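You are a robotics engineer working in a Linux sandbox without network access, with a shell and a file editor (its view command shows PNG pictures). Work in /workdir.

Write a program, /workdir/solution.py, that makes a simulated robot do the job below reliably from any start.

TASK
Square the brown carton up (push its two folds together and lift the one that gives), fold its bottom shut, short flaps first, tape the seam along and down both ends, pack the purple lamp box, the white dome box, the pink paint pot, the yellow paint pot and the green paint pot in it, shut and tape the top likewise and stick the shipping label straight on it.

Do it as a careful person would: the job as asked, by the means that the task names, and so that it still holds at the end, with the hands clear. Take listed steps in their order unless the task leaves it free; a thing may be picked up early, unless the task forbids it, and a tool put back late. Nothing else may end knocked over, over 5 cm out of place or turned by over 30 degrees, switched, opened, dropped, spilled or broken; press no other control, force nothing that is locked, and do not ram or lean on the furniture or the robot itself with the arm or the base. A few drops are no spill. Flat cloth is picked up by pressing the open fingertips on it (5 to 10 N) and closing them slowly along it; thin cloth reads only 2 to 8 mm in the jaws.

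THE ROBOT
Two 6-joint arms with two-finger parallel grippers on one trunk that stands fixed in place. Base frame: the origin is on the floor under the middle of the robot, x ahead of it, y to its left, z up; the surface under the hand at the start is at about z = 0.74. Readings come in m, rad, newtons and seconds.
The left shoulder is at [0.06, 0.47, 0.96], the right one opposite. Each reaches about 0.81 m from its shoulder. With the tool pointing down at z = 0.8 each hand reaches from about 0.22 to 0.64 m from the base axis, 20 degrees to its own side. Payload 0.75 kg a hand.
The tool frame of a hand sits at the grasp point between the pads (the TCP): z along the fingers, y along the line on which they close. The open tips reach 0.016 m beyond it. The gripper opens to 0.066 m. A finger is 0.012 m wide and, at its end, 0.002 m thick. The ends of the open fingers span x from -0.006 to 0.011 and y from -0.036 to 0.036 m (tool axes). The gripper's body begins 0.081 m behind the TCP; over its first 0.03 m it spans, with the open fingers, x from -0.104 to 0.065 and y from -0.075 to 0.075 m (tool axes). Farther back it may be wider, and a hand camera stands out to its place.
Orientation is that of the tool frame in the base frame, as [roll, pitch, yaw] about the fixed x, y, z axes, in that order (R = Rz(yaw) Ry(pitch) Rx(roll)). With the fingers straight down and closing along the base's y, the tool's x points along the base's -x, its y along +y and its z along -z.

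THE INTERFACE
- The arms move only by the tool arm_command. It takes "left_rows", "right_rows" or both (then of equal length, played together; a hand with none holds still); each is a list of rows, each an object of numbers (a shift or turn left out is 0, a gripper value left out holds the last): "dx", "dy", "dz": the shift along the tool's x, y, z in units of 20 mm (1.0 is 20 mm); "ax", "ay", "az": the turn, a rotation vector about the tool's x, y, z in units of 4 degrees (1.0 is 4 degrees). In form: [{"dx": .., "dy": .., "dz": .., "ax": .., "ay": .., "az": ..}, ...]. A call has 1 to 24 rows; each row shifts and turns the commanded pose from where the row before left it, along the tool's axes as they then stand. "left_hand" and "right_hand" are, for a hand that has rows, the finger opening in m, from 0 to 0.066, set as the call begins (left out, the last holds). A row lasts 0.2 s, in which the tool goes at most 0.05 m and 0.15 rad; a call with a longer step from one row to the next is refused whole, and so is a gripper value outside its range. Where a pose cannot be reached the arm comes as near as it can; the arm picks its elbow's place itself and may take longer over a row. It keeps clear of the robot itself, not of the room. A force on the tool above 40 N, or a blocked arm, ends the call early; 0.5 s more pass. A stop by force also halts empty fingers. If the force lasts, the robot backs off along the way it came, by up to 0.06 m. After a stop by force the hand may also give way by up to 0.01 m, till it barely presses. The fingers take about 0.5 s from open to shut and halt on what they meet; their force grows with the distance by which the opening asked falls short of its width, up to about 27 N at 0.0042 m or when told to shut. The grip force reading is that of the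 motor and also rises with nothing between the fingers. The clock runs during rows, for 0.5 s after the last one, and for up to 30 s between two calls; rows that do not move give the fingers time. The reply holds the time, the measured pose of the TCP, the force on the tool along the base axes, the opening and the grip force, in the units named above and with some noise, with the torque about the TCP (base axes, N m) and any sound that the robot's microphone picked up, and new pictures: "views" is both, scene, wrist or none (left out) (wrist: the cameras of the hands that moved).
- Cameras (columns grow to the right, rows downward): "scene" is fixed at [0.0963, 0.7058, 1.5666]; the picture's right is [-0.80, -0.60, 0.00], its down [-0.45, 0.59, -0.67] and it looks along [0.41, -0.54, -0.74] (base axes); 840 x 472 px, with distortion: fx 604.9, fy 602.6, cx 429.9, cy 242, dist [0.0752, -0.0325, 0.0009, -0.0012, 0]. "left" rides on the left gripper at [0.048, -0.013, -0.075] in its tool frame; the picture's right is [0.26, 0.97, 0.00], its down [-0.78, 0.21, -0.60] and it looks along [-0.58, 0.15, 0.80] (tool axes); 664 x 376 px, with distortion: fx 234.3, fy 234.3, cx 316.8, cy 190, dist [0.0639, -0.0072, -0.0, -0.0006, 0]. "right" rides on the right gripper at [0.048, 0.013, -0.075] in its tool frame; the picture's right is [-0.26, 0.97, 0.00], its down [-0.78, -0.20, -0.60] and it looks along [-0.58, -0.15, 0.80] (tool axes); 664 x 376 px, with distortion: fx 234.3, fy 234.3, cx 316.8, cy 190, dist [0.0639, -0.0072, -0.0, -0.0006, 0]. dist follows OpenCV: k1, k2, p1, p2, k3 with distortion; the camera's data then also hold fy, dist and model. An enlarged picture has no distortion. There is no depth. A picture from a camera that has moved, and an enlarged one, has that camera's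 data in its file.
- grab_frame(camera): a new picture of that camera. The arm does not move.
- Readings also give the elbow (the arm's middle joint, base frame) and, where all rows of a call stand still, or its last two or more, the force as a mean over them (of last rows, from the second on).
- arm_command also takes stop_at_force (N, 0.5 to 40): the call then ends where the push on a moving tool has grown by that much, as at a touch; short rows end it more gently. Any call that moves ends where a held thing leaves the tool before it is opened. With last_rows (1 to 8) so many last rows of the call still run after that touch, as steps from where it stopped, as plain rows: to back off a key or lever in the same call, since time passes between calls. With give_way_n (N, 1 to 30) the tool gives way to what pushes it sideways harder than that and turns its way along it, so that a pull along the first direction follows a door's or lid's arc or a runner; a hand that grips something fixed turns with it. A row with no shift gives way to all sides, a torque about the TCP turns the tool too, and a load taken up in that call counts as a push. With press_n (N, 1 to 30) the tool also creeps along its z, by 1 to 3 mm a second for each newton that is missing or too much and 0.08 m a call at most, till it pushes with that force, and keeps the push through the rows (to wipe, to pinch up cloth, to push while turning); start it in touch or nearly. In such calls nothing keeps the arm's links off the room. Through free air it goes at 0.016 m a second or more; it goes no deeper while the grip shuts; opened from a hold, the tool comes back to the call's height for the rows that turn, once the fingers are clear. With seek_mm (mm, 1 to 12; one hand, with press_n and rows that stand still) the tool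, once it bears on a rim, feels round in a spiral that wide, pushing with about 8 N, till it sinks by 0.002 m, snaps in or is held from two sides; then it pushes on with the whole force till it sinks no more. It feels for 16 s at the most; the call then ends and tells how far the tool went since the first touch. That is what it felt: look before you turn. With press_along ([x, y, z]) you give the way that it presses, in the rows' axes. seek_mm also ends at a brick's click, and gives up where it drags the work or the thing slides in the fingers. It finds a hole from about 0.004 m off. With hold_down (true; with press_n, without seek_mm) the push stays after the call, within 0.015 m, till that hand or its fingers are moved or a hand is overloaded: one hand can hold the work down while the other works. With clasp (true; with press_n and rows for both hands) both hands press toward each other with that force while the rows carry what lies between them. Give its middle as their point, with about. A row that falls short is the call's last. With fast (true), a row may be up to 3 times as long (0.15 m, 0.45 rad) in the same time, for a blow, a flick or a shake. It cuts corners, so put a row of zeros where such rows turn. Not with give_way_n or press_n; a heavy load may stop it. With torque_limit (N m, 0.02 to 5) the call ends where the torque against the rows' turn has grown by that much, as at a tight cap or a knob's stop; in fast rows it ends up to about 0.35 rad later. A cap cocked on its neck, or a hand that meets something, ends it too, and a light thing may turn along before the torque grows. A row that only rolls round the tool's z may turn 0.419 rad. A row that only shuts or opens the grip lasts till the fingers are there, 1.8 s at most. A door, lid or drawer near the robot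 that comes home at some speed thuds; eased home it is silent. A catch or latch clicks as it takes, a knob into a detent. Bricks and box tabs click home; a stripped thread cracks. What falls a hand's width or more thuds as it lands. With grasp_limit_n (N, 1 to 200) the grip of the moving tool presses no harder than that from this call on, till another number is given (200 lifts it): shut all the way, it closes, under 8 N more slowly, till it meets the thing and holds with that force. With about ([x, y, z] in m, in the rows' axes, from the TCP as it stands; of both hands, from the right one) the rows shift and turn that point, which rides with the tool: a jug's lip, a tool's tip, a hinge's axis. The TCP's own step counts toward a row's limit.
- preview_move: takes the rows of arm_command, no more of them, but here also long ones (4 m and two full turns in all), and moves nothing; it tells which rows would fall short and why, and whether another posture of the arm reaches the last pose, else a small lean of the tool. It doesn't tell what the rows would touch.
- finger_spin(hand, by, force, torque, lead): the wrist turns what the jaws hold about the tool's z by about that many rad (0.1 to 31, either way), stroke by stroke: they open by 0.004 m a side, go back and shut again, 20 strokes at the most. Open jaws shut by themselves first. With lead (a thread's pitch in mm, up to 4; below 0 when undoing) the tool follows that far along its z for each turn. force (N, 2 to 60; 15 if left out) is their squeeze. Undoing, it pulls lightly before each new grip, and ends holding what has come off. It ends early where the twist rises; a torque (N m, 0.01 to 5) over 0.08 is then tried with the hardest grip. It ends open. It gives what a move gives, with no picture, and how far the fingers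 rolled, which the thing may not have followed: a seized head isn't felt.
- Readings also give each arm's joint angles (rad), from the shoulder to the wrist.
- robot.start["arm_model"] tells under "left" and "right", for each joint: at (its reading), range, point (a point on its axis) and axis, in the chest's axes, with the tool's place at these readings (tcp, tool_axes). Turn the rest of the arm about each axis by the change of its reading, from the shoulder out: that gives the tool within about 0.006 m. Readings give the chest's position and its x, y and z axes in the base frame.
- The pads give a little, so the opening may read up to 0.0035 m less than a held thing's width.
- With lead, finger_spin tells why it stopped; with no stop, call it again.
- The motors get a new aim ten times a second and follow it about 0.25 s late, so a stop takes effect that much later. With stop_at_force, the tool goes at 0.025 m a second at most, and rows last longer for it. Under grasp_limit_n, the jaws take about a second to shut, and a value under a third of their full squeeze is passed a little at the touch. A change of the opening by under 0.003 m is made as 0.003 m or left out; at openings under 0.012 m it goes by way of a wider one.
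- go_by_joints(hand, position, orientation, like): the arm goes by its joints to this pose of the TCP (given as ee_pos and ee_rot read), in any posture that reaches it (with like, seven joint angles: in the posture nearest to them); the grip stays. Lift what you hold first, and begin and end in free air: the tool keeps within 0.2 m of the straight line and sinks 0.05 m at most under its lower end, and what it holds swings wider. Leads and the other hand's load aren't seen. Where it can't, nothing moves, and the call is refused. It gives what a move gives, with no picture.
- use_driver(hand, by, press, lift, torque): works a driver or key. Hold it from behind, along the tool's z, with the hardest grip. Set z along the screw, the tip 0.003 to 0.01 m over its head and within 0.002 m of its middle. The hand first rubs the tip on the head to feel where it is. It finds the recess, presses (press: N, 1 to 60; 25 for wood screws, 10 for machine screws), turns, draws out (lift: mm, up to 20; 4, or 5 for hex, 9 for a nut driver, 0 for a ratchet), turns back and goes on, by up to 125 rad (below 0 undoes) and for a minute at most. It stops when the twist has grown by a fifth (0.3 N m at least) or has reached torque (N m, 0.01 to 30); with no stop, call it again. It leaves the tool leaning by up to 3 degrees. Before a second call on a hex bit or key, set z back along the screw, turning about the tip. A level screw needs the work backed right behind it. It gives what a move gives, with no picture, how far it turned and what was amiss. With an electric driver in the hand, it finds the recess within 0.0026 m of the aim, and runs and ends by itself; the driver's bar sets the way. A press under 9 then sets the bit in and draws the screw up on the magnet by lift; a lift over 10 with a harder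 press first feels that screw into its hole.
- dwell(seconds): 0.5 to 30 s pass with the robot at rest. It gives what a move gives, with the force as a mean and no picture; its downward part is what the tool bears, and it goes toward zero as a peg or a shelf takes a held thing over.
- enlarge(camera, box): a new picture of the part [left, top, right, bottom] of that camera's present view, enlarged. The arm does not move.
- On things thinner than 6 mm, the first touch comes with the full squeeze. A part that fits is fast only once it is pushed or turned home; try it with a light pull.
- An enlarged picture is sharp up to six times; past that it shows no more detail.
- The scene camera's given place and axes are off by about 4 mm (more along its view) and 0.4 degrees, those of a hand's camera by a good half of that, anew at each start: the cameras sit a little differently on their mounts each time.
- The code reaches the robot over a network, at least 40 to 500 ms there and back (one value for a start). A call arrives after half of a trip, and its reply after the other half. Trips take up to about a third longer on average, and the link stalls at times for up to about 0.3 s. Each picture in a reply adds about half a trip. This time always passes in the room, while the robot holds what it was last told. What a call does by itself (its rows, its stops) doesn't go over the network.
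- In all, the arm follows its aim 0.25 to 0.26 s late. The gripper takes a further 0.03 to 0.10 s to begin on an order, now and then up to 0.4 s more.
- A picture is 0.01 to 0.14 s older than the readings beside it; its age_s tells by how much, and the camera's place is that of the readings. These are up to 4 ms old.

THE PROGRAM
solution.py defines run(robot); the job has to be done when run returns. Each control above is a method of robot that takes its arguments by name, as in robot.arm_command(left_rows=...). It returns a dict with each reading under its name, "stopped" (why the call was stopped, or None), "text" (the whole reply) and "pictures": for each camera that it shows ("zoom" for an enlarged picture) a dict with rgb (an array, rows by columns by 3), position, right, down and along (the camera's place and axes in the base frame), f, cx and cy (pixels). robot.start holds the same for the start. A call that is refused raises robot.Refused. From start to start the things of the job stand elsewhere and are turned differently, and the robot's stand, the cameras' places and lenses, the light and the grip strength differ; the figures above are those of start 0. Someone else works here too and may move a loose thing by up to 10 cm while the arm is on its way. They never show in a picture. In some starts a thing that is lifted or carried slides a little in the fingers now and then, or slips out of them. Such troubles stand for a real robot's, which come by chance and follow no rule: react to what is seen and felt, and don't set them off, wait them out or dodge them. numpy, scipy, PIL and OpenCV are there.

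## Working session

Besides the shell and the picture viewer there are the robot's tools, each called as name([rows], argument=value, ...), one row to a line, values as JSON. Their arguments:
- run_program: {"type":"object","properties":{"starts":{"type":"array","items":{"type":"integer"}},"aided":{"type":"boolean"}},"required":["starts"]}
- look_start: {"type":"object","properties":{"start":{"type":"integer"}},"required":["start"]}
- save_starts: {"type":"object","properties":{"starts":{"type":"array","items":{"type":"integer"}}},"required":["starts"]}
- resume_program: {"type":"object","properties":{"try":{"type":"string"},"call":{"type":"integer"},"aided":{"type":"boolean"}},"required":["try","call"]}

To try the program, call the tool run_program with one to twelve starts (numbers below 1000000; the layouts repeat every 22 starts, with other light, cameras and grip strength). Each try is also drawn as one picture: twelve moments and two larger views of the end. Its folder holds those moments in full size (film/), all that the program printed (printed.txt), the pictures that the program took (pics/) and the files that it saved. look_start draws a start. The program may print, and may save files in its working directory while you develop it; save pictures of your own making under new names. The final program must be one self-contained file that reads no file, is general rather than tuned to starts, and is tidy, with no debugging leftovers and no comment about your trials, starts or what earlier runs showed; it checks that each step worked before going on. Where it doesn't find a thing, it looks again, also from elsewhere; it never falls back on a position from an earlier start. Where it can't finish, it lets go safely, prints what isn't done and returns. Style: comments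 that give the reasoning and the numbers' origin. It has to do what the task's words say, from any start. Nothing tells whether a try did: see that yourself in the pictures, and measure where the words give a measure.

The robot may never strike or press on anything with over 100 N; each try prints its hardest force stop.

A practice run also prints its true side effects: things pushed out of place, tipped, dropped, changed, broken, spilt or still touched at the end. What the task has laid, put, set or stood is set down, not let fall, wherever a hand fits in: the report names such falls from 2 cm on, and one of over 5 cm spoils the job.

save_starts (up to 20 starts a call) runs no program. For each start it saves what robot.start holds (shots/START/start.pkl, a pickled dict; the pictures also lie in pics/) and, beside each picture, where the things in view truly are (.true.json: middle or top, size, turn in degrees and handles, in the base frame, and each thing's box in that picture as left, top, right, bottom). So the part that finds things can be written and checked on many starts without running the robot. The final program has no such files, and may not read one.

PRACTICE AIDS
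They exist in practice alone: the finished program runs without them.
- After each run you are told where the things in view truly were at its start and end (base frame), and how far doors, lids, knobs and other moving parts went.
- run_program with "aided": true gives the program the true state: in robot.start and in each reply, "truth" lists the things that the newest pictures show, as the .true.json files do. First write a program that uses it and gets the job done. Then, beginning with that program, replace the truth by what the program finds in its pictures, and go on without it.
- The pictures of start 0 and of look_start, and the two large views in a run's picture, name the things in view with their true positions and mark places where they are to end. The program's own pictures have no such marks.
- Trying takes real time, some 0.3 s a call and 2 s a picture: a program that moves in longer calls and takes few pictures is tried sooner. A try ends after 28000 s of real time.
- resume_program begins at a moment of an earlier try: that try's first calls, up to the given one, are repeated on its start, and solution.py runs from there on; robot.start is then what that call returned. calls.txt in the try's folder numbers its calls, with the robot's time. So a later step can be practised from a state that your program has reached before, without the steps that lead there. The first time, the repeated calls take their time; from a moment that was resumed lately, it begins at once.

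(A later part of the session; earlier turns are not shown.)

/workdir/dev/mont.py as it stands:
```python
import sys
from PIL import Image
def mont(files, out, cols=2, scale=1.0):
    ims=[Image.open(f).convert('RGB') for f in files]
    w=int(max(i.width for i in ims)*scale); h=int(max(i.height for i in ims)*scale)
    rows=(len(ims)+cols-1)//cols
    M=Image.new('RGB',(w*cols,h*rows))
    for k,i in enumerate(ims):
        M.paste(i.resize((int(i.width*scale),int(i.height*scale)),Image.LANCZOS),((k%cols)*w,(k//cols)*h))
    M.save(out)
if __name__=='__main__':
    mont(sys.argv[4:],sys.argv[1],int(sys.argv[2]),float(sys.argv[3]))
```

View /workdir/v/m1.png

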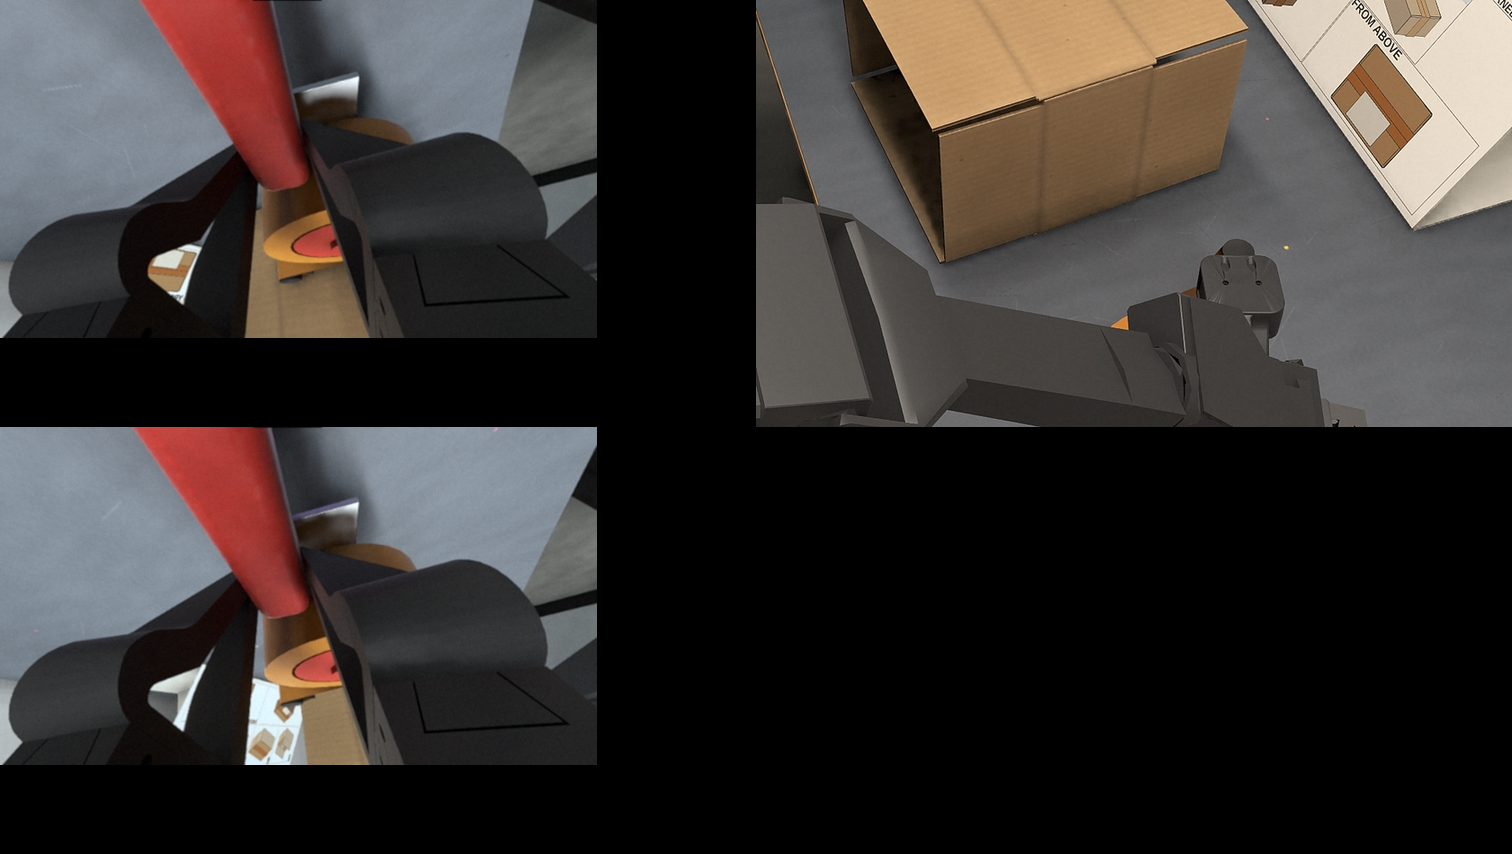

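```bash
cd /workdir; ls; ls src dev st runs; cat solution.py
```

```text
dev
pics
runs
shots
solution.py
src
st
start0
v
dev:
__pycache__
an1.py
an2.py
an3.py
an4.py
dv.py
last.sh
lay.py
lib0.py
mont.py
mot.py

runs:
002_start11
003_start11
004_start11
005_start11
006_start12
006_start5
007_start3
008_start11
009_start11
010_start11
011_start11
012_start11
013_start11
014_start11
015_start11
016_start11
017_start11
018_start11
019_start11
020_start11
021_start11
022_start11
023_start11
024_start11

src:
a_core.py
b_rig.py
c_carton.py
d_calib.py

st:
cal.pkl
gun0.pkl
gun1.pkl
gun2.pkl
gun3.pkl
sq.pkl
sq120.pkl
sq66.pkl
sq9.pkl
sq91.pkl
import sys; sys.path.insert(0,'/workdir/dev')
from dv import *
def aimcam(g,hand,eye,target,up):
    # tool pose whose camera sits at eye and shows target 22 deg above the picture's middle
    s=1 if hand=='left' else -1
    C=Pose([0.048,-0.013*s,-0.075],Rotation.from_matrix(np.c_[[0.26*s,0.97,0],[-0.78,0.21*s,-0.6],[-0.58,0.15*s,0.8]]).as_matrix())
    z=unit(np.subtract(target,eye)); R=axes_zy(z,-np.array(up,float))@turn(X,-24)
    return Pose(eye,R)*C.inv()
def run(robot):
    g=DevRig(robot,'/workdir/st/sq91.pkl')
    G=Pose([0.559,-0.336,0.769],turn(Z,10)); nose=G([0.125,-0.035,0])
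    g.move(right=g.right.aim.shifted([0,-0.06,0.03]))
    g.robot.start['pictures']={}
    for eye in ([0.09,-0.035,0.15],[0.06,0.09,0.125],[0.04,-0.16,0.12]):
        g.move(right=aimcam(g,'right',G(eye),nose,G.R@[-1,0,-0.1]),by_joints=True)
        v=g.look('right'); g.robot.start['pictures']['right']=v.picture
        z=g.look('right',Slab(Pose(nose),(0.04,0.04,0.03)).corners()); log(z.pose.p)
        pickle.dump((z.picture,z.pose.p,z.pose.R),open(f'z{g.n}.pkl','wb'))
```

```bash
cd /workdir; cat src/a_core.py src/b_rig.py
```

```text
import numpy as np
import cv2
from scipy.ndimage import gaussian_filter, map_coordinates
from scipy.optimize import least_squares
from scipy.spatial.transform import Rotation

X, Y, Z = np.eye(3)
TABLE = 0.74                      # height of the table top, from the job's description
HANDS = ("left", "right")


class Trouble(Exception):
    """A step did not work and could not be put right."""


# ---------------------------------------------------------------- geometry

def vec(*v):
    return np.array(v, float)


def unit(v):
    v = np.asarray(v, float)
    return v / np.linalg.norm(v)


def turn(axis, degrees):
    return Rotation.from_rotvec(unit(axis) * np.radians(degrees)).as_matrix()


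def rotvec(R):
    return Rotation.from_matrix(R).as_rotvec()


def from_rotvec(v):
    return Rotation.from_rotvec(v).as_matrix()


def rot_z(a):
    c, s = np.cos(a), np.sin(a)
    return np.array([[c, -s, 0], [s, c, 0], [0, 0, 1]])


def rot_y(a):
    c, s = np.cos(a), np.sin(a)
    return np.array([[c, 0, s], [0, 1, 0], [-s, 0, c]])


def axes_zy(z, y):
    """Tool axes with the fingers along z, closing as nearly along y as that allows."""
    z = unit(z)
    y = unit(np.asarray(y, float) - z * np.dot(y, z))
    return np.c_[np.cross(y, z), y, z]


def axes_zx(z, x):
    z = unit(z)
    x = unit(np.asarray(x, float) - z * np.dot(x, z))
    return np.c_[x, np.cross(z, x), z]


class Pose:
    """A rigid frame. pose * other chains frames; pose(points) maps points out of it."""

    def __init__(self, p=(0, 0, 0), R=None):
        self.p = np.array(p, float)
        self.R = np.eye(3) if R is None else np.array(R, float)

    def __mul__(self, other):
        return Pose(self.p + self.R @ other.p, self.R @ other.R)

    def __call__(self, points):
        return np.asarray(points, float) @ self.R.T + self.p

    def inv(self):
        return Pose(-self.R.T @ self.p, self.R.T)

    def shifted(self, d):
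        return Pose(self.p + np.asarray(d, float), self.R)

    def turned(self, axis, degrees, about=None):
        Q = turn(axis, degrees)
        c = self.p if about is None else np.asarray(about, float)
        return Pose(c + Q @ (self.p - c), Q @ self.R)

    def toward(self, other, t):
        return Pose(self.p + (other.p - self.p) * t,
                    self.R @ from_rotvec(rotvec(self.R.T @ other.R) * t))

    def gap(self, other):
        """Distance (m) and angle (degrees) to another pose."""
        return (np.linalg.norm(other.p - self.p),
                np.degrees(np.linalg.norm(rotvec(self.R.T @ other.R))))


# -------------------------------------------------------------- kinematics
# Link lengths and joint ranges are those of robot.start["arm_model"] with all joints at zero.
# The third of its seven joints is fixed, so six are kept here.

SHOULDER = {"left": vec(0.06, 0.47, 0.96), "right": vec(0.06, -0.47, 0.96)}
SENSE = {"left": -1, "right": 1}          # the left arm's waist and rolls count the other way
UPPER_ARM, FOREARM, WRIST_TO_TCP = vec(0.0595, 0, 0.3), 0.3, 0.1998
JOINT_MIN = vec(-3.054, -1.815, 0.035, -3.054, -1.833, -3.054)
JOINT_MAX = vec(3.054, 1.222, 3.107, 3.054, 2.199, 3.054)


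def chain(hand, q):
    """The tool's pose, the joints' axes and a point on each."""
    s, shoulder = SENSE[hand], SHOULDER[hand]
    waist = rot_z(s * q[0])
    upper = waist @ rot_y(q[1])
    elbow = shoulder + upper @ UPPER_ARM
    fore = upper @ rot_y(q[2])
    wrist = elbow + fore[:, 2] * FOREARM
    rolled = fore @ rot_z(s * q[3])
    R = rolled @ rot_y(q[4]) @ rot_z(s * q[5])
    axes = np.array([s * Z, waist[:, 1], waist[:, 1], s * fore[:, 2], rolled[:, 1], s * R[:, 2]])
    points = np.array([shoulder, shoulder, elbow, wrist, wrist, wrist])
    return Pose(wrist + R[:, 2] * WRIST_TO_TCP, R), axes, points


def forward(hand, q):
    return chain(hand, q)[0]


def postures(hand, pose):
    """The two elbow-up joint sets (wrist bent one way or the other) for a pose; none if too far."""
    s = SENSE[hand]
    w = pose.p - pose.R[:, 2] * WRIST_TO_TCP - SHOULDER[hand]
    upper, kink = np.linalg.norm(UPPER_ARM), np.arctan2(UPPER_ARM[0], UPPER_ARM[2])
    c = (w @ w - upper ** 2 - FOREARM ** 2) / (2 * upper * FOREARM)
    if abs(c) > 1:
        return []
    bend, waist = np.arccos(c), np.arctan2(w[1], w[0])
    lean = (np.arctan2(np.hypot(w[0], w[1]), w[2])
            - np.arctan2(FOREARM * np.sin(bend), upper + FOREARM * np.cos(bend)))
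    M = (rot_z(waist) @ rot_y(lean + bend)).T @ pose.R
    return [vec(s * waist, lean - kink, bend + kink,
                s * np.arctan2(k * M[1, 2], k * M[0, 2]), k * np.arccos(np.clip(M[2, 2], -1, 1)),
                s * np.arctan2(k * M[2, 1], -k * M[2, 0])) for k in (1, -1)]


def nearest_posture(hand, pose, q):
    found = postures(hand, pose)
    return min(found, key=lambda other: np.abs(other - q).sum()) if found else None


def gravity_torque(hand, q):
    """Weight's torque on each joint, with rough link masses for an arm of this size."""
    pose, axes, points = chain(hand, q)
    shoulder, elbow, wrist = points[1], points[2], points[3]
    masses = ((1, 0.79, shoulder + (elbow - shoulder) * 0.68), (2, 0.73, elbow + (wrist - elbow) * 0.62),
              (4, 0.67, wrist + pose.R[:, 2] * 0.082))
    torque = np.zeros(6)
    for last, mass, at in masses:
        arm = np.cross(at - points[:last + 1], -9.81 * mass * Z)
        torque[:last + 1] += (axes[:last + 1] * arm).sum(1)
    return torque


# ----------------------------------------------------------------- cameras

class View:
    """A picture with the place and lens of its camera."""

    def __init__(self, picture, pose=None):
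        self.picture = picture
        self.rgb = np.asarray(picture["rgb"])
        self.given = Pose(picture["position"], Rotation.from_matrix(
            np.c_[picture["right"], picture["down"], picture["along"]]).as_matrix())
        self.pose = pose or self.given
        self.focal = vec(picture["f"], picture.get("fy", picture["f"]))
        self.centre = vec(picture["cx"], picture["cy"])
        self.dist = np.array(picture.get("dist", np.zeros(5)), float)
        self.size = vec(self.rgb.shape[1], self.rgb.shape[0])

    def project(self, points, pose=None):
        """Pixels of points; those behind the camera or far outside its field land off the picture."""
        pose = pose or self.pose
        v = (np.atleast_2d(points) - pose.p) @ pose.R
        depth = np.maximum(v[:, 2], 1e-6)
        x, y = np.clip(v[:, 0] / depth, -2, 2), np.clip(v[:, 1] / depth, -2, 2)
        k1, k2, p1, p2, k3 = self.dist
        r2 = np.minimum(x * x + y * y, 4.0)
        g = 1 + r2 * (k1 + r2 * (k2 + r2 * k3))
        uv = np.c_[x * g + 2 * p1 * x * y + p2 * (r2 + 2 * x * x),
                   y * g + p1 * (r2 + 2 * y * y) + 2 * p2 * x * y] * self.focal + self.centre
        uv[v[:, 2] < 0.005] = -1000
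        return uv

    def rays(self, pixels):
        K = np.array([[self.focal[0], 0, self.centre[0]], [0, self.focal[1], self.centre[1]], [0, 0, 1]])
        flat = cv2.undistortPoints(np.asarray(pixels, float).reshape(-1, 1, 2), K, self.dist).reshape(-1, 2)
        d = np.c_[flat, np.ones(len(flat))] @ self.pose.R.T
        return d / np.linalg.norm(d, axis=1, keepdims=True)

    def at_height(self, pixels, z):
        d = self.rays(pixels)
        return self.pose.p + d * ((z - self.pose.p[2]) / d[:, 2])[:, None]

    def inside(self, uv, border=0):
        return ((uv >= border) & (uv <= self.size - 1 - border)).all(-1)

    def sample(self, image, uv):
        return map_coordinates(image, [uv[..., 1], uv[..., 0]], order=1, cval=np.nan)

    def plan(self, image, z, x_range, y_range, cell):
        """The image laid out on the level plane z: rows run along x, columns along y."""
        xs, ys = np.arange(*x_range, cell), np.arange(*y_range, cell)
        grid = np.stack(np.meshgrid(xs, ys, [z], indexing="ij"), -1).reshape(-1, 3)
        uv = self.project(grid).reshape(len(xs), len(ys), 2).astype(np.float32)
        return cv2.remap(image, uv[..., 0], uv[..., 1], cv2.INTER_LINEAR), self.inside(uv)


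# ------------------------------------------------------------------ motion

# A moving joint trails its aim by its friction, and sags under its load; both were measured from
# the readings of slow moves (degrees, and degrees per N m of weight's torque).
FRICTION = np.radians(vec(0.20, 0.65, 0.35, 0.20, 0.27, 0.20))
FRICTION_BY_LOAD = np.radians(vec(0, 0.075, 0.03, 0, 0, 0))
SAG = np.radians(vec(0, 0.21, 0.07, 0.3, 0.3, 0))
OPEN = 0.066


class Arm:
    """One arm. Poses and joint angles here are the true ones: the readings plus `offset`."""

    def __init__(self, hand):
        self.hand = hand
        self.offset = np.zeros(6)     # true joint angles less their readings
        self.mount = Pose()           # the hand camera's true place, in its given frame
        self.q = None                 # joint angles last aimed at
        self.drive = np.zeros(6)      # which way each joint was last driven, from -1 to 1
        self.trim = np.zeros(6)       # further lead, learnt from the readings while settling
        self.sent = None              # the pose that the robot holds as its command
        self.width = OPEN

    @property
    def aim(self):
        return forward(self.hand, self.q)

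    def slack(self, q):
        """How far (rad) the joints are from their stops; a straight elbow counts as a stop."""
        read = q - self.offset
        return min(np.min(read - JOINT_MIN), np.min(JOINT_MAX - read), read[2] - 0.25)

    def solve(self, pose, near=None):
        q = nearest_posture(self.hand, pose, self.q if near is None else near)
        if q is None or self.slack(q) < 0.02:
            raise Trouble(f"the {self.hand} hand cannot reach {np.round(pose.p, 3)}")
        return q

    def command(self, q):
        """The pose to command so that the arm comes to the joint angles q."""
        # A joint's lead swings over within a tenth of a degree of travel the other way.
        self.drive = np.clip(self.drive + (q - self.q) / np.radians(0.1), -1, 1)
        self.q = q
        load = gravity_torque(self.hand, q)
        lead = self.drive * (FRICTION + FRICTION_BY_LOAD * np.abs(load)) - SAG * load + self.trim
        read = np.clip(q - self.offset + lead, JOINT_MIN + 0.005, JOINT_MAX - 0.005)
        read[2] = max(read[2], 0.21)
        return forward(self.hand, read)

    def row(self, q):
        """The row of arm_command that leads on to q (its units are 20 mm and 4 degrees)."""
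        target = self.command(q)
        step, self.sent = self.sent.inv() * target, target
        values = np.r_[step.p / 0.02, np.degrees(rotvec(step.R)) / 4]
        return dict(zip(("dx", "dy", "dz", "ax", "ay", "az"), map(float, values)))


class Rig:
    """Both arms and the cameras, with the errors of their readings taken out."""

    def __init__(self, robot):
        self.robot = robot
        self.arms = {hand: Arm(hand) for hand in HANDS}
        self.left, self.right = self.arms["left"], self.arms["right"]
        self.scene_fix = Pose()       # the scene camera's true place, in its given frame
        self.reply = robot.start
        for arm in self.arms.values():
            arm.q = self.joints(arm.hand)
            arm.width = self.reply[arm.hand + "_width"]

    def call(self, name, **arguments):
        reply = getattr(self.robot, name)(**arguments)
        if "left_ee_pos" in reply:
            self.reply = reply
        return reply

    def read_joints(self, hand):
        pose = Pose(self.reply[hand + "_ee_pos"],
                    Rotation.from_euler("xyz", self.reply[hand + "_ee_rot"]).as_matrix())
        return np.array(self.reply[hand + "_joint angles"], float)[[0, 1, 3, 4, 5, 6]]

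    def joints(self, hand):
        return self.read_joints(hand) + self.arms[hand].offset

    def at(self, hand):
        """Where the tool truly is."""
        return forward(hand, self.joints(hand))

    def opening(self, hand):
        return self.reply[hand + "_width"]

    def jump(self, hand, q):
        """Go by joints. This also makes the robot's command known exactly, which rows never do."""
        arm = self.arms[hand]
        target = arm.command(q)
        like = np.insert(q - arm.offset, 2, 0.0)
        self.call("go_by_joints", hand=hand, position=target.p.tolist(), like=like.tolist(),
                  orientation=Rotation.from_matrix(target.R).as_euler("xyz").tolist())
        arm.sent = target

    def play(self, tracks, widths=None, **options):
        """Run lists of joint angles, one entry to a row of 0.2 s, for one hand or both."""
        count = len(next(iter(tracks.values())))
        size = int(np.ceil(count / np.ceil(count / 24)))
        for first in range(0, count, size):
            arguments = dict(options)
            for hand, track in tracks.items():
                arm = self.arms[hand]
                arguments[hand + "_rows"] = [arm.row(q) for q in track[first:first + size]]
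                if widths and widths.get(hand) is not None:
                    arm.width = arguments[hand + "_hand"] = float(widths[hand])
            if first + size < count:
                arguments.pop("views", None)
            reply = self.call("arm_command", **arguments)
            if reply["stopped"]:
                self.after_stop(tracks, reply)
        return reply

    def after_stop(self, hands, reply):
        for hand in hands:
            arm = self.arms[hand]
            arm.q, arm.sent = self.joints(hand), forward(hand, self.read_joints(hand))
        raise Trouble(f"a move was stopped ({reply['stopped']})")

    def move(self, left=None, right=None, speed=0.15, spin=35, hold=0, widths=None, by_joints=False, **options):
        """Take the hands through poses, in step with each other, easing in and out.

        speed is in m/s and spin in degrees/s. Between poses the tool goes straight, or with
        by_joints the joints do; then joint angles may be given in place of poses."""
        ways = {hand: way if isinstance(way, list) else [way]
                for hand, way in zip(HANDS, (left, right)) if way is not None}
        legs = max([len(way) for way in ways.values()], default=1)
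        for hand in widths or {}:
            ways.setdefault(hand, [self.arms[hand].q])
        fine = {hand: self.trace(hand, way + way[-1:] * (legs - len(way)), by_joints) for hand, way in ways.items()}
        # The time for each fine step is set by whichever hand, or joint, needs longest for it.
        steps = np.full(len(next(iter(fine.values()))) - 1, 1e-6)
        for hand, track in fine.items():
            poses = [forward(hand, q) for q in track]
            gaps = np.array([a.gap(b) for a, b in zip(poses, poses[1:])])
            swing = np.degrees(np.abs(np.diff(track, axis=0)).max(1))
            steps = np.max([steps, gaps[:, 0] / speed, gaps[:, 1] / spin, swing / (1.5 * spin)], axis=0)
        clock = np.r_[0, np.cumsum(steps)]
        rows = int(np.ceil(clock[-1] / 0.2 + 1.2))
        pace = np.ones(rows)
        pace[[0, -1]] = 0.4           # an abrupt start or stop makes the soft joints overshoot
        times = np.r_[np.cumsum(pace) / pace.sum(), np.ones(hold)] * clock[-1]
        tracks = {hand: list(np.array([np.interp(times, clock, joint) for joint in track.T]).T)
                  for hand, track in fine.items()}
        return self.play(tracks, widths, **options)

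    def trace(self, hand, way, by_joints, pieces=16):
        """Joint angles in fine steps along a way, from the present aim on."""
        arm = self.arms[hand]
        track = [arm.q]
        for goal in way:
            begin = track[-1]
            shares = np.arange(1, pieces + 1) / pieces
            if by_joints or not isinstance(goal, Pose):
                end = arm.solve(goal, begin) if isinstance(goal, Pose) else goal
                track += [begin + (end - begin) * t for t in shares]
                continue
            for t in shares:
                track.append(arm.solve(forward(hand, begin).toward(goal, t), track[-1]))
                if np.abs(track[-1] - track[-2]).max() > 1.2:
                    raise Trouble(f"the {hand} wrist would have to flip on its way")
        return np.array(track)

    def grip(self, hand, width, **options):
        self.play({hand: [self.arms[hand].q] * 3}, {hand: width}, **options)
        return self.opening(hand)

    def hand_view(self, hand, picture):
        """A hand camera's picture with the camera's true place."""
        view = View(picture)
        view.hand, view.read, view.opening = hand, self.read_joints(hand), self.opening(hand)
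        view.in_tool = forward(hand, view.read).inv() * view.given
        arm = self.arms[hand]
        view.pose = forward(hand, view.read + arm.offset) * view.in_tool * arm.mount
        return view

    def look(self, camera, around=None):
        """A new picture; with points `around`, one enlarged to just hold them."""
        if around is None:
            picture = self.call("grab_frame", camera=camera)["pictures"][camera]
        else:
            whole = self.view_of(camera, self.robot.start["pictures"][camera])
            uv = whole.project(around)
            low, high = np.maximum(uv.min(0), 0), np.minimum(uv.max(0), whole.size - 1)
            picture = self.call("enlarge", camera=camera, box=[int(v) for v in (*low, *high)])["pictures"]["zoom"]
        return self.view_of(camera, picture)

    def view_of(self, camera, picture):
        if camera != "scene":
            return self.hand_view(camera, picture)
        view = View(picture)
        view.hand, view.pose = None, view.given * self.scene_fix
        return view
```

```bash
cd /workdir; cat src/c_carton.py src/d_calib.py dev/dv.py dev/last.sh
```

```text
# ------------------------------------------------------- the carton's shape
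# Measured on enlarged pictures of the flat carton. Its frame sits in the middle of the inner face
# of the "front" wall, the long one that lies on the table at first: x runs along that wall to the
# left, y across the tube to the "back" wall, z from the bottom flaps to the top flaps.

LONG, WIDE, BOARD = 0.24, 0.17, 0.004
HALF_LONG_WALL, HALF_SHORT_WALL, FLAP, SLOT = 0.051, 0.047, 0.085, 0.003
FLAT = 2.0                        # degrees that the flat carton stands open
WALLS = ("front", "left", "back", "right")
LYING = np.c_[Y, Z, X]            # the frame's axes as the carton lies at first, turned straight


class Slab:
    """A box: its frame and half sizes."""

    def __init__(self, pose, half, name=""):
        self.pose, self.half, self.name = pose, np.array(half, float), name

    def corners(self):
        return self.pose(np.array([[i, j, k] for i in (-1, 1) for j in (-1, 1) for k in (-1, 1)]) * self.half)

    def crossed(self, eye, points, grow=0.0):
        """Whether the sight lines from the eye to the points pass through the box."""
        o = (eye - self.pose.p) @ self.pose.R
        d = (points - eye) @ self.pose.R
        d = np.where(np.abs(d) < 1e-9, 1e-9, d)
        a, b = (-self.half - grow - o) / d, (self.half + grow - o) / d
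        enter, leave = np.minimum(a, b).max(1), np.maximum(a, b).min(1)
        return (enter < leave) & (enter < 1) & (leave > 0)

    def distance(self, points):
        return np.linalg.norm(np.maximum(np.abs((points - self.pose.p) @ self.pose.R) - self.half, 0), axis=1)


class Carton:
    """The carton's place, how far it stands open, and how far each flap is folded in (degrees)."""

    def __init__(self, pose, opened=FLAT, flaps=None):
        self.pose, self.opened = pose, opened
        self.flaps = {(wall, end): 0.0 for wall in WALLS for end in (-1, 1)}
        self.flaps.update(flaps or {})

    def wall(self, name):
        """A wall's frame (x along it, y inward, z up the tube), half length and half height."""
        a = np.radians(self.opened)
        side = vec(-np.cos(a), np.sin(a), 0)
        start, along, length = {
            "front": (-X * LONG / 2, X, LONG), "left": (X * LONG / 2, side, WIDE),
            "back": (X * LONG / 2 + side * WIDE, -X, LONG), "right": (-X * LONG / 2 + side * WIDE, -side, WIDE)}[name]
        inward = np.cross(Z, along)
        frame = Pose(start + along * length / 2 - inward * BOARD / 2, np.c_[along, inward, Z])
        return self.pose * frame, length / 2, HALF_LONG_WALL if length == LONG else HALF_SHORT_WALL

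    def flap(self, name, end):
        """A flap's frame on its crease (z out along the flap, y inward) and half its length."""
        frame, half, height = self.wall(name)
        tilt = turn(X, -self.flaps[name, end])
        return frame * Pose(Z * end * height, tilt if end > 0 else turn(Y, 180) @ tilt), half - SLOT

    def slabs(self):
        found = []
        for name in WALLS:
            frame, half, height = self.wall(name)
            found.append(Slab(frame, (half, BOARD / 2, height), (name, 0)))
            for end in (-1, 1):
                frame, half = self.flap(name, end)
                found.append(Slab(frame * Pose(Z * FLAP / 2), (half, BOARD / 2, FLAP / 2), (name, end)))
        return found


def flat_carton(x, y, yaw):
    """The flat carton with the middle of its outline at x, y."""
    R = rot_z(yaw) @ LYING
    return Carton(Pose(vec(x, y, TABLE + BOARD) + R[:, 0] * WIDE / 2, R))


# ------------------------------------------------------------------ colours

def brownness(rgb):
    """Near 1 on card in any light, near 0 or below on the grey table and the black robot."""
    c = np.asarray(rgb, np.float32)
    r, g, b = c[..., 0], c[..., 1], c[..., 2]
    # Card reads about (170, 130, 85): half its red is missing in blue, and green lies midway.
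    tint = (r - b) / (r + 20)
    return tint / 0.42


def card_mask(rgb):
    c = np.asarray(rgb, np.float32)
    r, g, b = c[..., 0], c[..., 1], c[..., 2]
    share = (g - b) / np.maximum(r - b, 1)
    return (brownness(rgb) > 0.5) & (share > 0.3) & (share < 0.8) & (r > 45)


# --------------------------------------------------------- self-calibration
# The joints read up to 7 degrees off, which puts a fingertip 25 mm from where it is believed. The
# errors are constant through a run, so they can be found from a few pictures of a known shape:
# the flat carton's outline.

def flat_outline():
    """Points round the flat carton's upper face, and the outward direction at each, in its frame."""
    points, outward = [], []
    slabs = {slab.name: slab for slab in Carton(Pose()).slabs()}
    for (wall, end), slab in slabs.items():
        if wall not in ("back", "left"):
            continue
        hx, hy, hz = slab.half
        fold = 1 if wall == "back" else -1            # which end of this wall is a fold of the outline
        edges = [((fold * hx, -hy, 0.004 - hz), (fold * hx, -hy, hz - 0.004), fold * X)] if end == 0 else [
            ((fold * end * hx, -hy, 0.004 - hz), (fold * end * hx, -hy, hz - 0.004), fold * end * X),
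            ((0.004 - hx, -hy, hz), (hx - 0.004, -hy, hz), Z)]
        for a, b, out in edges:
            count = int(np.linalg.norm(np.subtract(a, b)) / 0.006)
            points += list(slab.pose(np.linspace(a, b, count)))
            outward += [slab.pose.R @ out] * count
    return np.array(points), np.array(outward)


def find_flat_carton(view):
    """Slide a rectangle of the flat carton's size over a plan of the card-coloured pixels."""
    cell, x_range, y_range = 0.005, (0.1, 0.8), (-0.5, 0.5)
    plan, _ = view.plan(card_mask(view.rgb).astype(np.float32), TABLE + 0.012, x_range, y_range, cell)
    offsets = np.arange(-54, 55) * cell
    u, v = np.meshgrid(offsets, offsets, indexing="ij")
    best = (-1, 0, 0, 0)
    for yaw in np.radians(np.arange(-60, 61, 3)):
        along, across = np.abs(v * np.cos(yaw) - u * np.sin(yaw)), np.abs(u * np.cos(yaw) + v * np.sin(yaw))
        inner = (along < 0.205) & (across < 0.135)
        rim = (along < 0.225) & (across < 0.155) & ~inner
        score = cv2.filter2D(plan, -1, ((inner - 1.5 * rim) / inner.sum()).astype(np.float32), borderType=cv2.BORDER_CONSTANT)
        i, j = np.unravel_index(score.argmax(), score.shape)
        best = max(best, (score[i, j], x_range[0] + i * cell, y_range[0] + j * cell, yaw))
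    return np.array(best[1:]) if best[0] > 0.55 else None


def edge_normals(view, points, outward, along):
    uv = view.project(points)
    t = view.project(points + along * 1e-3) - uv
    n = np.c_[t[:, 1], -t[:, 0]] / np.maximum(np.linalg.norm(t, axis=1), 1e-9)[:, None]
    return uv, n * np.sign(((view.project(points + outward * 1e-3) - uv) * n).sum(1))[:, None]


def match_outline(view, points, outward, reach):
    """Look across the outline, up to `reach` pixels, for where the lit card ends."""
    if not hasattr(view, "red"):
        view.red = gaussian_filter(view.rgb[..., 0].astype(np.float32), 0.6)
        view.brown = gaussian_filter(brownness(view.rgb), 0.7)
    uv, n = edge_normals(view, points, outward, np.cross(outward, Z))
    s = np.arange(-reach - 4, reach + 4.01, 0.25 if reach < 10 else 0.5)
    k = int(round(1 / (s[1] - s[0])))
    line = uv[:, None] + s[None, :, None] * n[:, None]
    red, brown = view.sample(view.red, line), view.sample(view.brown, line)
    middle = slice(4 * k, -4 * k)
    drop = np.nan_to_num((red[:, 3 * k:-5 * k] - red[:, 5 * k:-3 * k]) / (red[:, 2 * k:-6 * k] + 10))
    beyond_red, beyond = red[:, 8 * k:], brown[:, 8 * k:]
    # Card inside and no card outside; and not black outside either, which would be a finger.
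    drop[~((brown[:, 2 * k:-6 * k] > 0.6) & (beyond < 0.45) & (beyond_red > 0.24 * red[:, 2 * k:-6 * k]))] = 0
    best = drop.argmax(1)
    good = (drop.max(1) > 0.12) & ~hidden_by_fingers(view, uv)
    return good, uv + s[middle][best][:, None] * n, n


def hidden_by_fingers(view, uv):
    return np.zeros(len(uv), bool)


def calibration_postures(rig, hand, middle):
    """Postures that show the carton to the hand's camera, with the wrist bent and rolled differently."""
    side = -SENSE[hand]
    found = []
    for x, y, z, roll in ((0.30, 0.20, 1.08, 0), (0.50, 0.22, 1.02, 40), (0.48, 0.30, 0.93, -10),
                          (0.40, 0.14, 1.00, -50), (0.30, 0.16, 0.94, 20), (0.30, 0.32, 1.00, 70)):
        p = vec(x, side * y + 0.5 * middle[1], z)
        sight = unit(middle - p)
        # The fingers leave the picture clear about 20 degrees off their own direction.
        R = turn(sight, side * roll) @ axes_zx(sight, SHOULDER[hand] * [1, 1, 0] - p * [1, 1, 0] - Z * 0.2) @ turn(Y, 20)
        q = (postures(hand, Pose(p, R)) or [None])[0]
        if q is not None and rig.arms[hand].slack(q) > 0.1 and q[4] > 0.15:
            found.append(q)
    return found


def fit_errors(rig, views, place):
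    """Fit joint offsets, camera mounts and the carton's place to the outline in all the views."""
    points, outward = flat_outline()
    # How far each unknown is expected to be off: from the job's description, joints from experience.
    spread = np.r_[np.tile(np.r_[np.radians([2, 0.7, 0.7, 4, 2, 4]), [0.002] * 3, [0.004] * 3], 2),
                   [0.004, 0.004, 0.007], [0.007] * 3, [0.05, 0.05, 0.3]]

    def unpack(x):
        x = x * spread
        for i, hand in enumerate(HANDS):
            part = x[12 * i:12 * i + 12]
            rig.arms[hand].offset, rig.arms[hand].mount = part[:6], Pose(part[6:9], from_rotvec(part[9:]))
        rig.scene_fix = Pose(x[24:27], from_rotvec(x[27:30]))
        for view in views:
            arm = rig.arms.get(view.hand)
            view.pose = (forward(view.hand, view.read + arm.offset) * view.in_tool * arm.mount if arm
                         else view.given * rig.scene_fix)
        return flat_carton(*(place + x[30:]))

    x = np.zeros(len(spread))
    for reach in (45, 30, 18, 10, 5, 3, 3):
        carton = unpack(x)
        matches = [match_outline(view, carton.pose(points), outward @ carton.pose.R.T, reach if view.hand else min(reach, 14) + 2)
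                   for view in views]

        def misses(x):
            world = unpack(x).pose(points)
            # Neighbouring points err alike, so each counts as if it were 3 pixels uncertain.
            return np.concatenate([((view.project(world[good]) - found[good]) * n[good]).sum(1) / 3
                                   for view, (good, found, n) in zip(views, matches)])

        scale = max(reach / 15, 0.25)
        for _ in range(2):
            weight = 1 / np.sqrt(1 + (misses(x) / scale) ** 2) / max(1, reach / 8)
            x = least_squares(lambda x: np.r_[misses(x) * weight, x], x, method="lm", max_nfev=120).x
    carton = unpack(x)
    world = carton.pose(points)
    shares = [np.sum(np.abs(((view.project(world) - found) * n).sum(1)[good]) < 1.2) / len(points)
              for view, (good, found, n) in zip(views, matches)]
    return carton, shares, np.median(np.abs(misses(x))) * 3
# development helpers: loads the source parts into one namespace
import glob, os, pickle, builtins, time, json
for _f in sorted(glob.glob('/workdir/src/*.py')): exec(compile(open(_f).read(),_f,'exec'))
np.set_printoptions(precision=4,suppress=True,linewidth=200)
def log(*a):
    with open('log.txt','a') as f: builtins.print(*a,file=f)
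SHORT={'brown carton':'C'}
class DevRig(Rig):
    T={}
    def __init__(s,robot,state=None):
        s.T={}; s.n=0; s.track=[]
        for t in robot.start.get('truth') or []: s.T[t['name']]=t
        if state:
            st=pickle.load(open(state,'rb')); s.__dict__.update(st); s.robot=robot
        else: Rig.__init__(s,robot)
    def call(s,name,**a):
        r=Rig.call(s,name,**a); s.n+=1
        for t in r.get('truth') or []: t['n']=s.n; s.T[t['name']]=t
        if 'left_ee_pos' in r:
            extra=[l for l in r['text'].split('\n') if not l.startswith(('left_','right_','clock','chest','left joints','right joints'))]
            if extra or r['stopped']: log('   call',s.n,r['stopped'],extra)
        return r
    def save(s,name):
        d={k:v for k,v in s.__dict__.items() if k!='robot'}; d['reply']={k:v for k,v in s.reply.items() if k!='pictures'}
        os.makedirs('/workdir/st',exist_ok=True)
        pickle.dump(d,open(f'/workdir/st/{name}.pkl','wb')); pickle.dump(d,open(f'{name}.pkl','wb')); log('SAVED',name,'after call',s.n,os.getcwd()); builtins.print('SAVED',name,s.n)
    def rep(s,tag='',hands=HANDS):
        o=f"[{tag}] n={s.n} t={s.reply['clock']}"
        for h in hands:
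            p=s.at(h); a=s.arms[h].aim
            o+=f"\n   {h[0]} p={np.round(p.p,3)} e={np.round((p.p-a.p)*1000).astype(int)} a={np.round(np.degrees(rotvec(p.R@a.R.T)),1)} F={np.round(s.reply[h+'_force']).astype(int)} w={s.reply[h+'_width']} q={np.round(s.joints(h),2)}"
        log(o)
    def car(s,tag=''):
        o=f'   CARTON {tag} n={s.n}:'
        t=s.T.get('brown carton')
        if t: o+=f"{'' if t.get('n')==s.n else ' (old)'} c={t['centre']} yaw={t['yaw']} tilt={t['tilt']}"
        for n,t in sorted(s.T.items(),key=lambda kv:kv[0].split()[-2:][::-1]+[kv[0]]):
            if 'now' in t and t.get('n')==s.n:
                w=n.split()[2:]; o+=f" {w[0][0].upper()}{w[1][0]}={t['now']:.0f}"
        log(o)
def loadview(path):
    c=json.load(open(path.replace('.png','.json'))); c['rgb']=cv2.imread(path)[:,:,::-1].copy(); return c
def show(ims,cols=2,scale=1.0,out='/workdir/v/m1.png'):
    h=max(i.shape[0] for i in ims); w=max(i.shape[1] for i in ims); rows=(len(ims)+cols-1)//cols
    M=np.zeros((h*rows,w*cols,3),np.uint8)
    for k,i in enumerate(ims): M[k//cols*h:k//cols*h+i.shape[0],k%cols*w:k%cols*w+i.shape[1]]=i
    cv2.imwrite(out,cv2.resize(M,None,fx=scale,fy=scale,interpolation=cv2.INTER_AREA)[:,:,::-1])
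def dots(im,uv,col=(0,255,0),r=1):
    for p in uv:
        if np.all(np.abs(p)<3000): cv2.circle(im,(int(round(p[0]*4)),int(round(p[1]*4))),int(r*4),col,-1,cv2.LINE_AA,2)
    return im
def tipped(p,R,tip=(0.004,0,0.016)): return Pose(np.array(p,float)-R@np.array(tip,float),R)
def snap(g,c=(0.47,0.03,0.83),r=(0.2,0.27,0.12)):
    if not hasattr(g,'sv'): g.sv=View(loadview(sorted(glob.glob('pics/000_scene.png') or glob.glob('/workdir/runs/008_start11/pics/000_scene.png'))[0]))
    uv=g.sv.project(Slab(Pose(c),r).corners()); lo=np.maximum(uv.min(0),0); hi=np.minimum(uv.max(0),g.sv.size-1)
    return g.view_of('scene',g.call('enlarge',camera='scene',box=[int(x) for x in (*lo,*hi)])['pictures']['zoom'])
def gunlog(g,tag=''):
    t=g.T['red tape gun']; p=g.at('right').inv()
    c=p(t['centre']); h=p(t['handles'][0])
    log(f"   GUN {tag} n={g.n}/{t['n']} c={t['centre']} yaw={t['yaw']} tilt={t['tilt']} in tool: c={np.round(c*1000)} h={np.round(h*1000)} w={g.opening('right')} ff={g.reply['right_finger_force']} F={np.round(g.reply['right_force'],1)} T={g.reply['right_wrist_torque']}",[k for k in t if k not in('name','centre','size','yaw','tilt','foot_top_z','handles','n')])
#!/bin/bash
# usage: last.sh [cols] [scale]  : shows the log and a montage of the newest run
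cd /workdir; R=$(ls -d runs/* | tail -1); echo $R $(date +%T); cat $R/log.txt | cut -c1-${W:-170}
F=$(ls $R/pics/*.png 2>/dev/null | grep -v /000_); [ -n "$F" ] && python3 dev/mont.py v/m1.png ${1:-3} ${2:-0.6} $F
```

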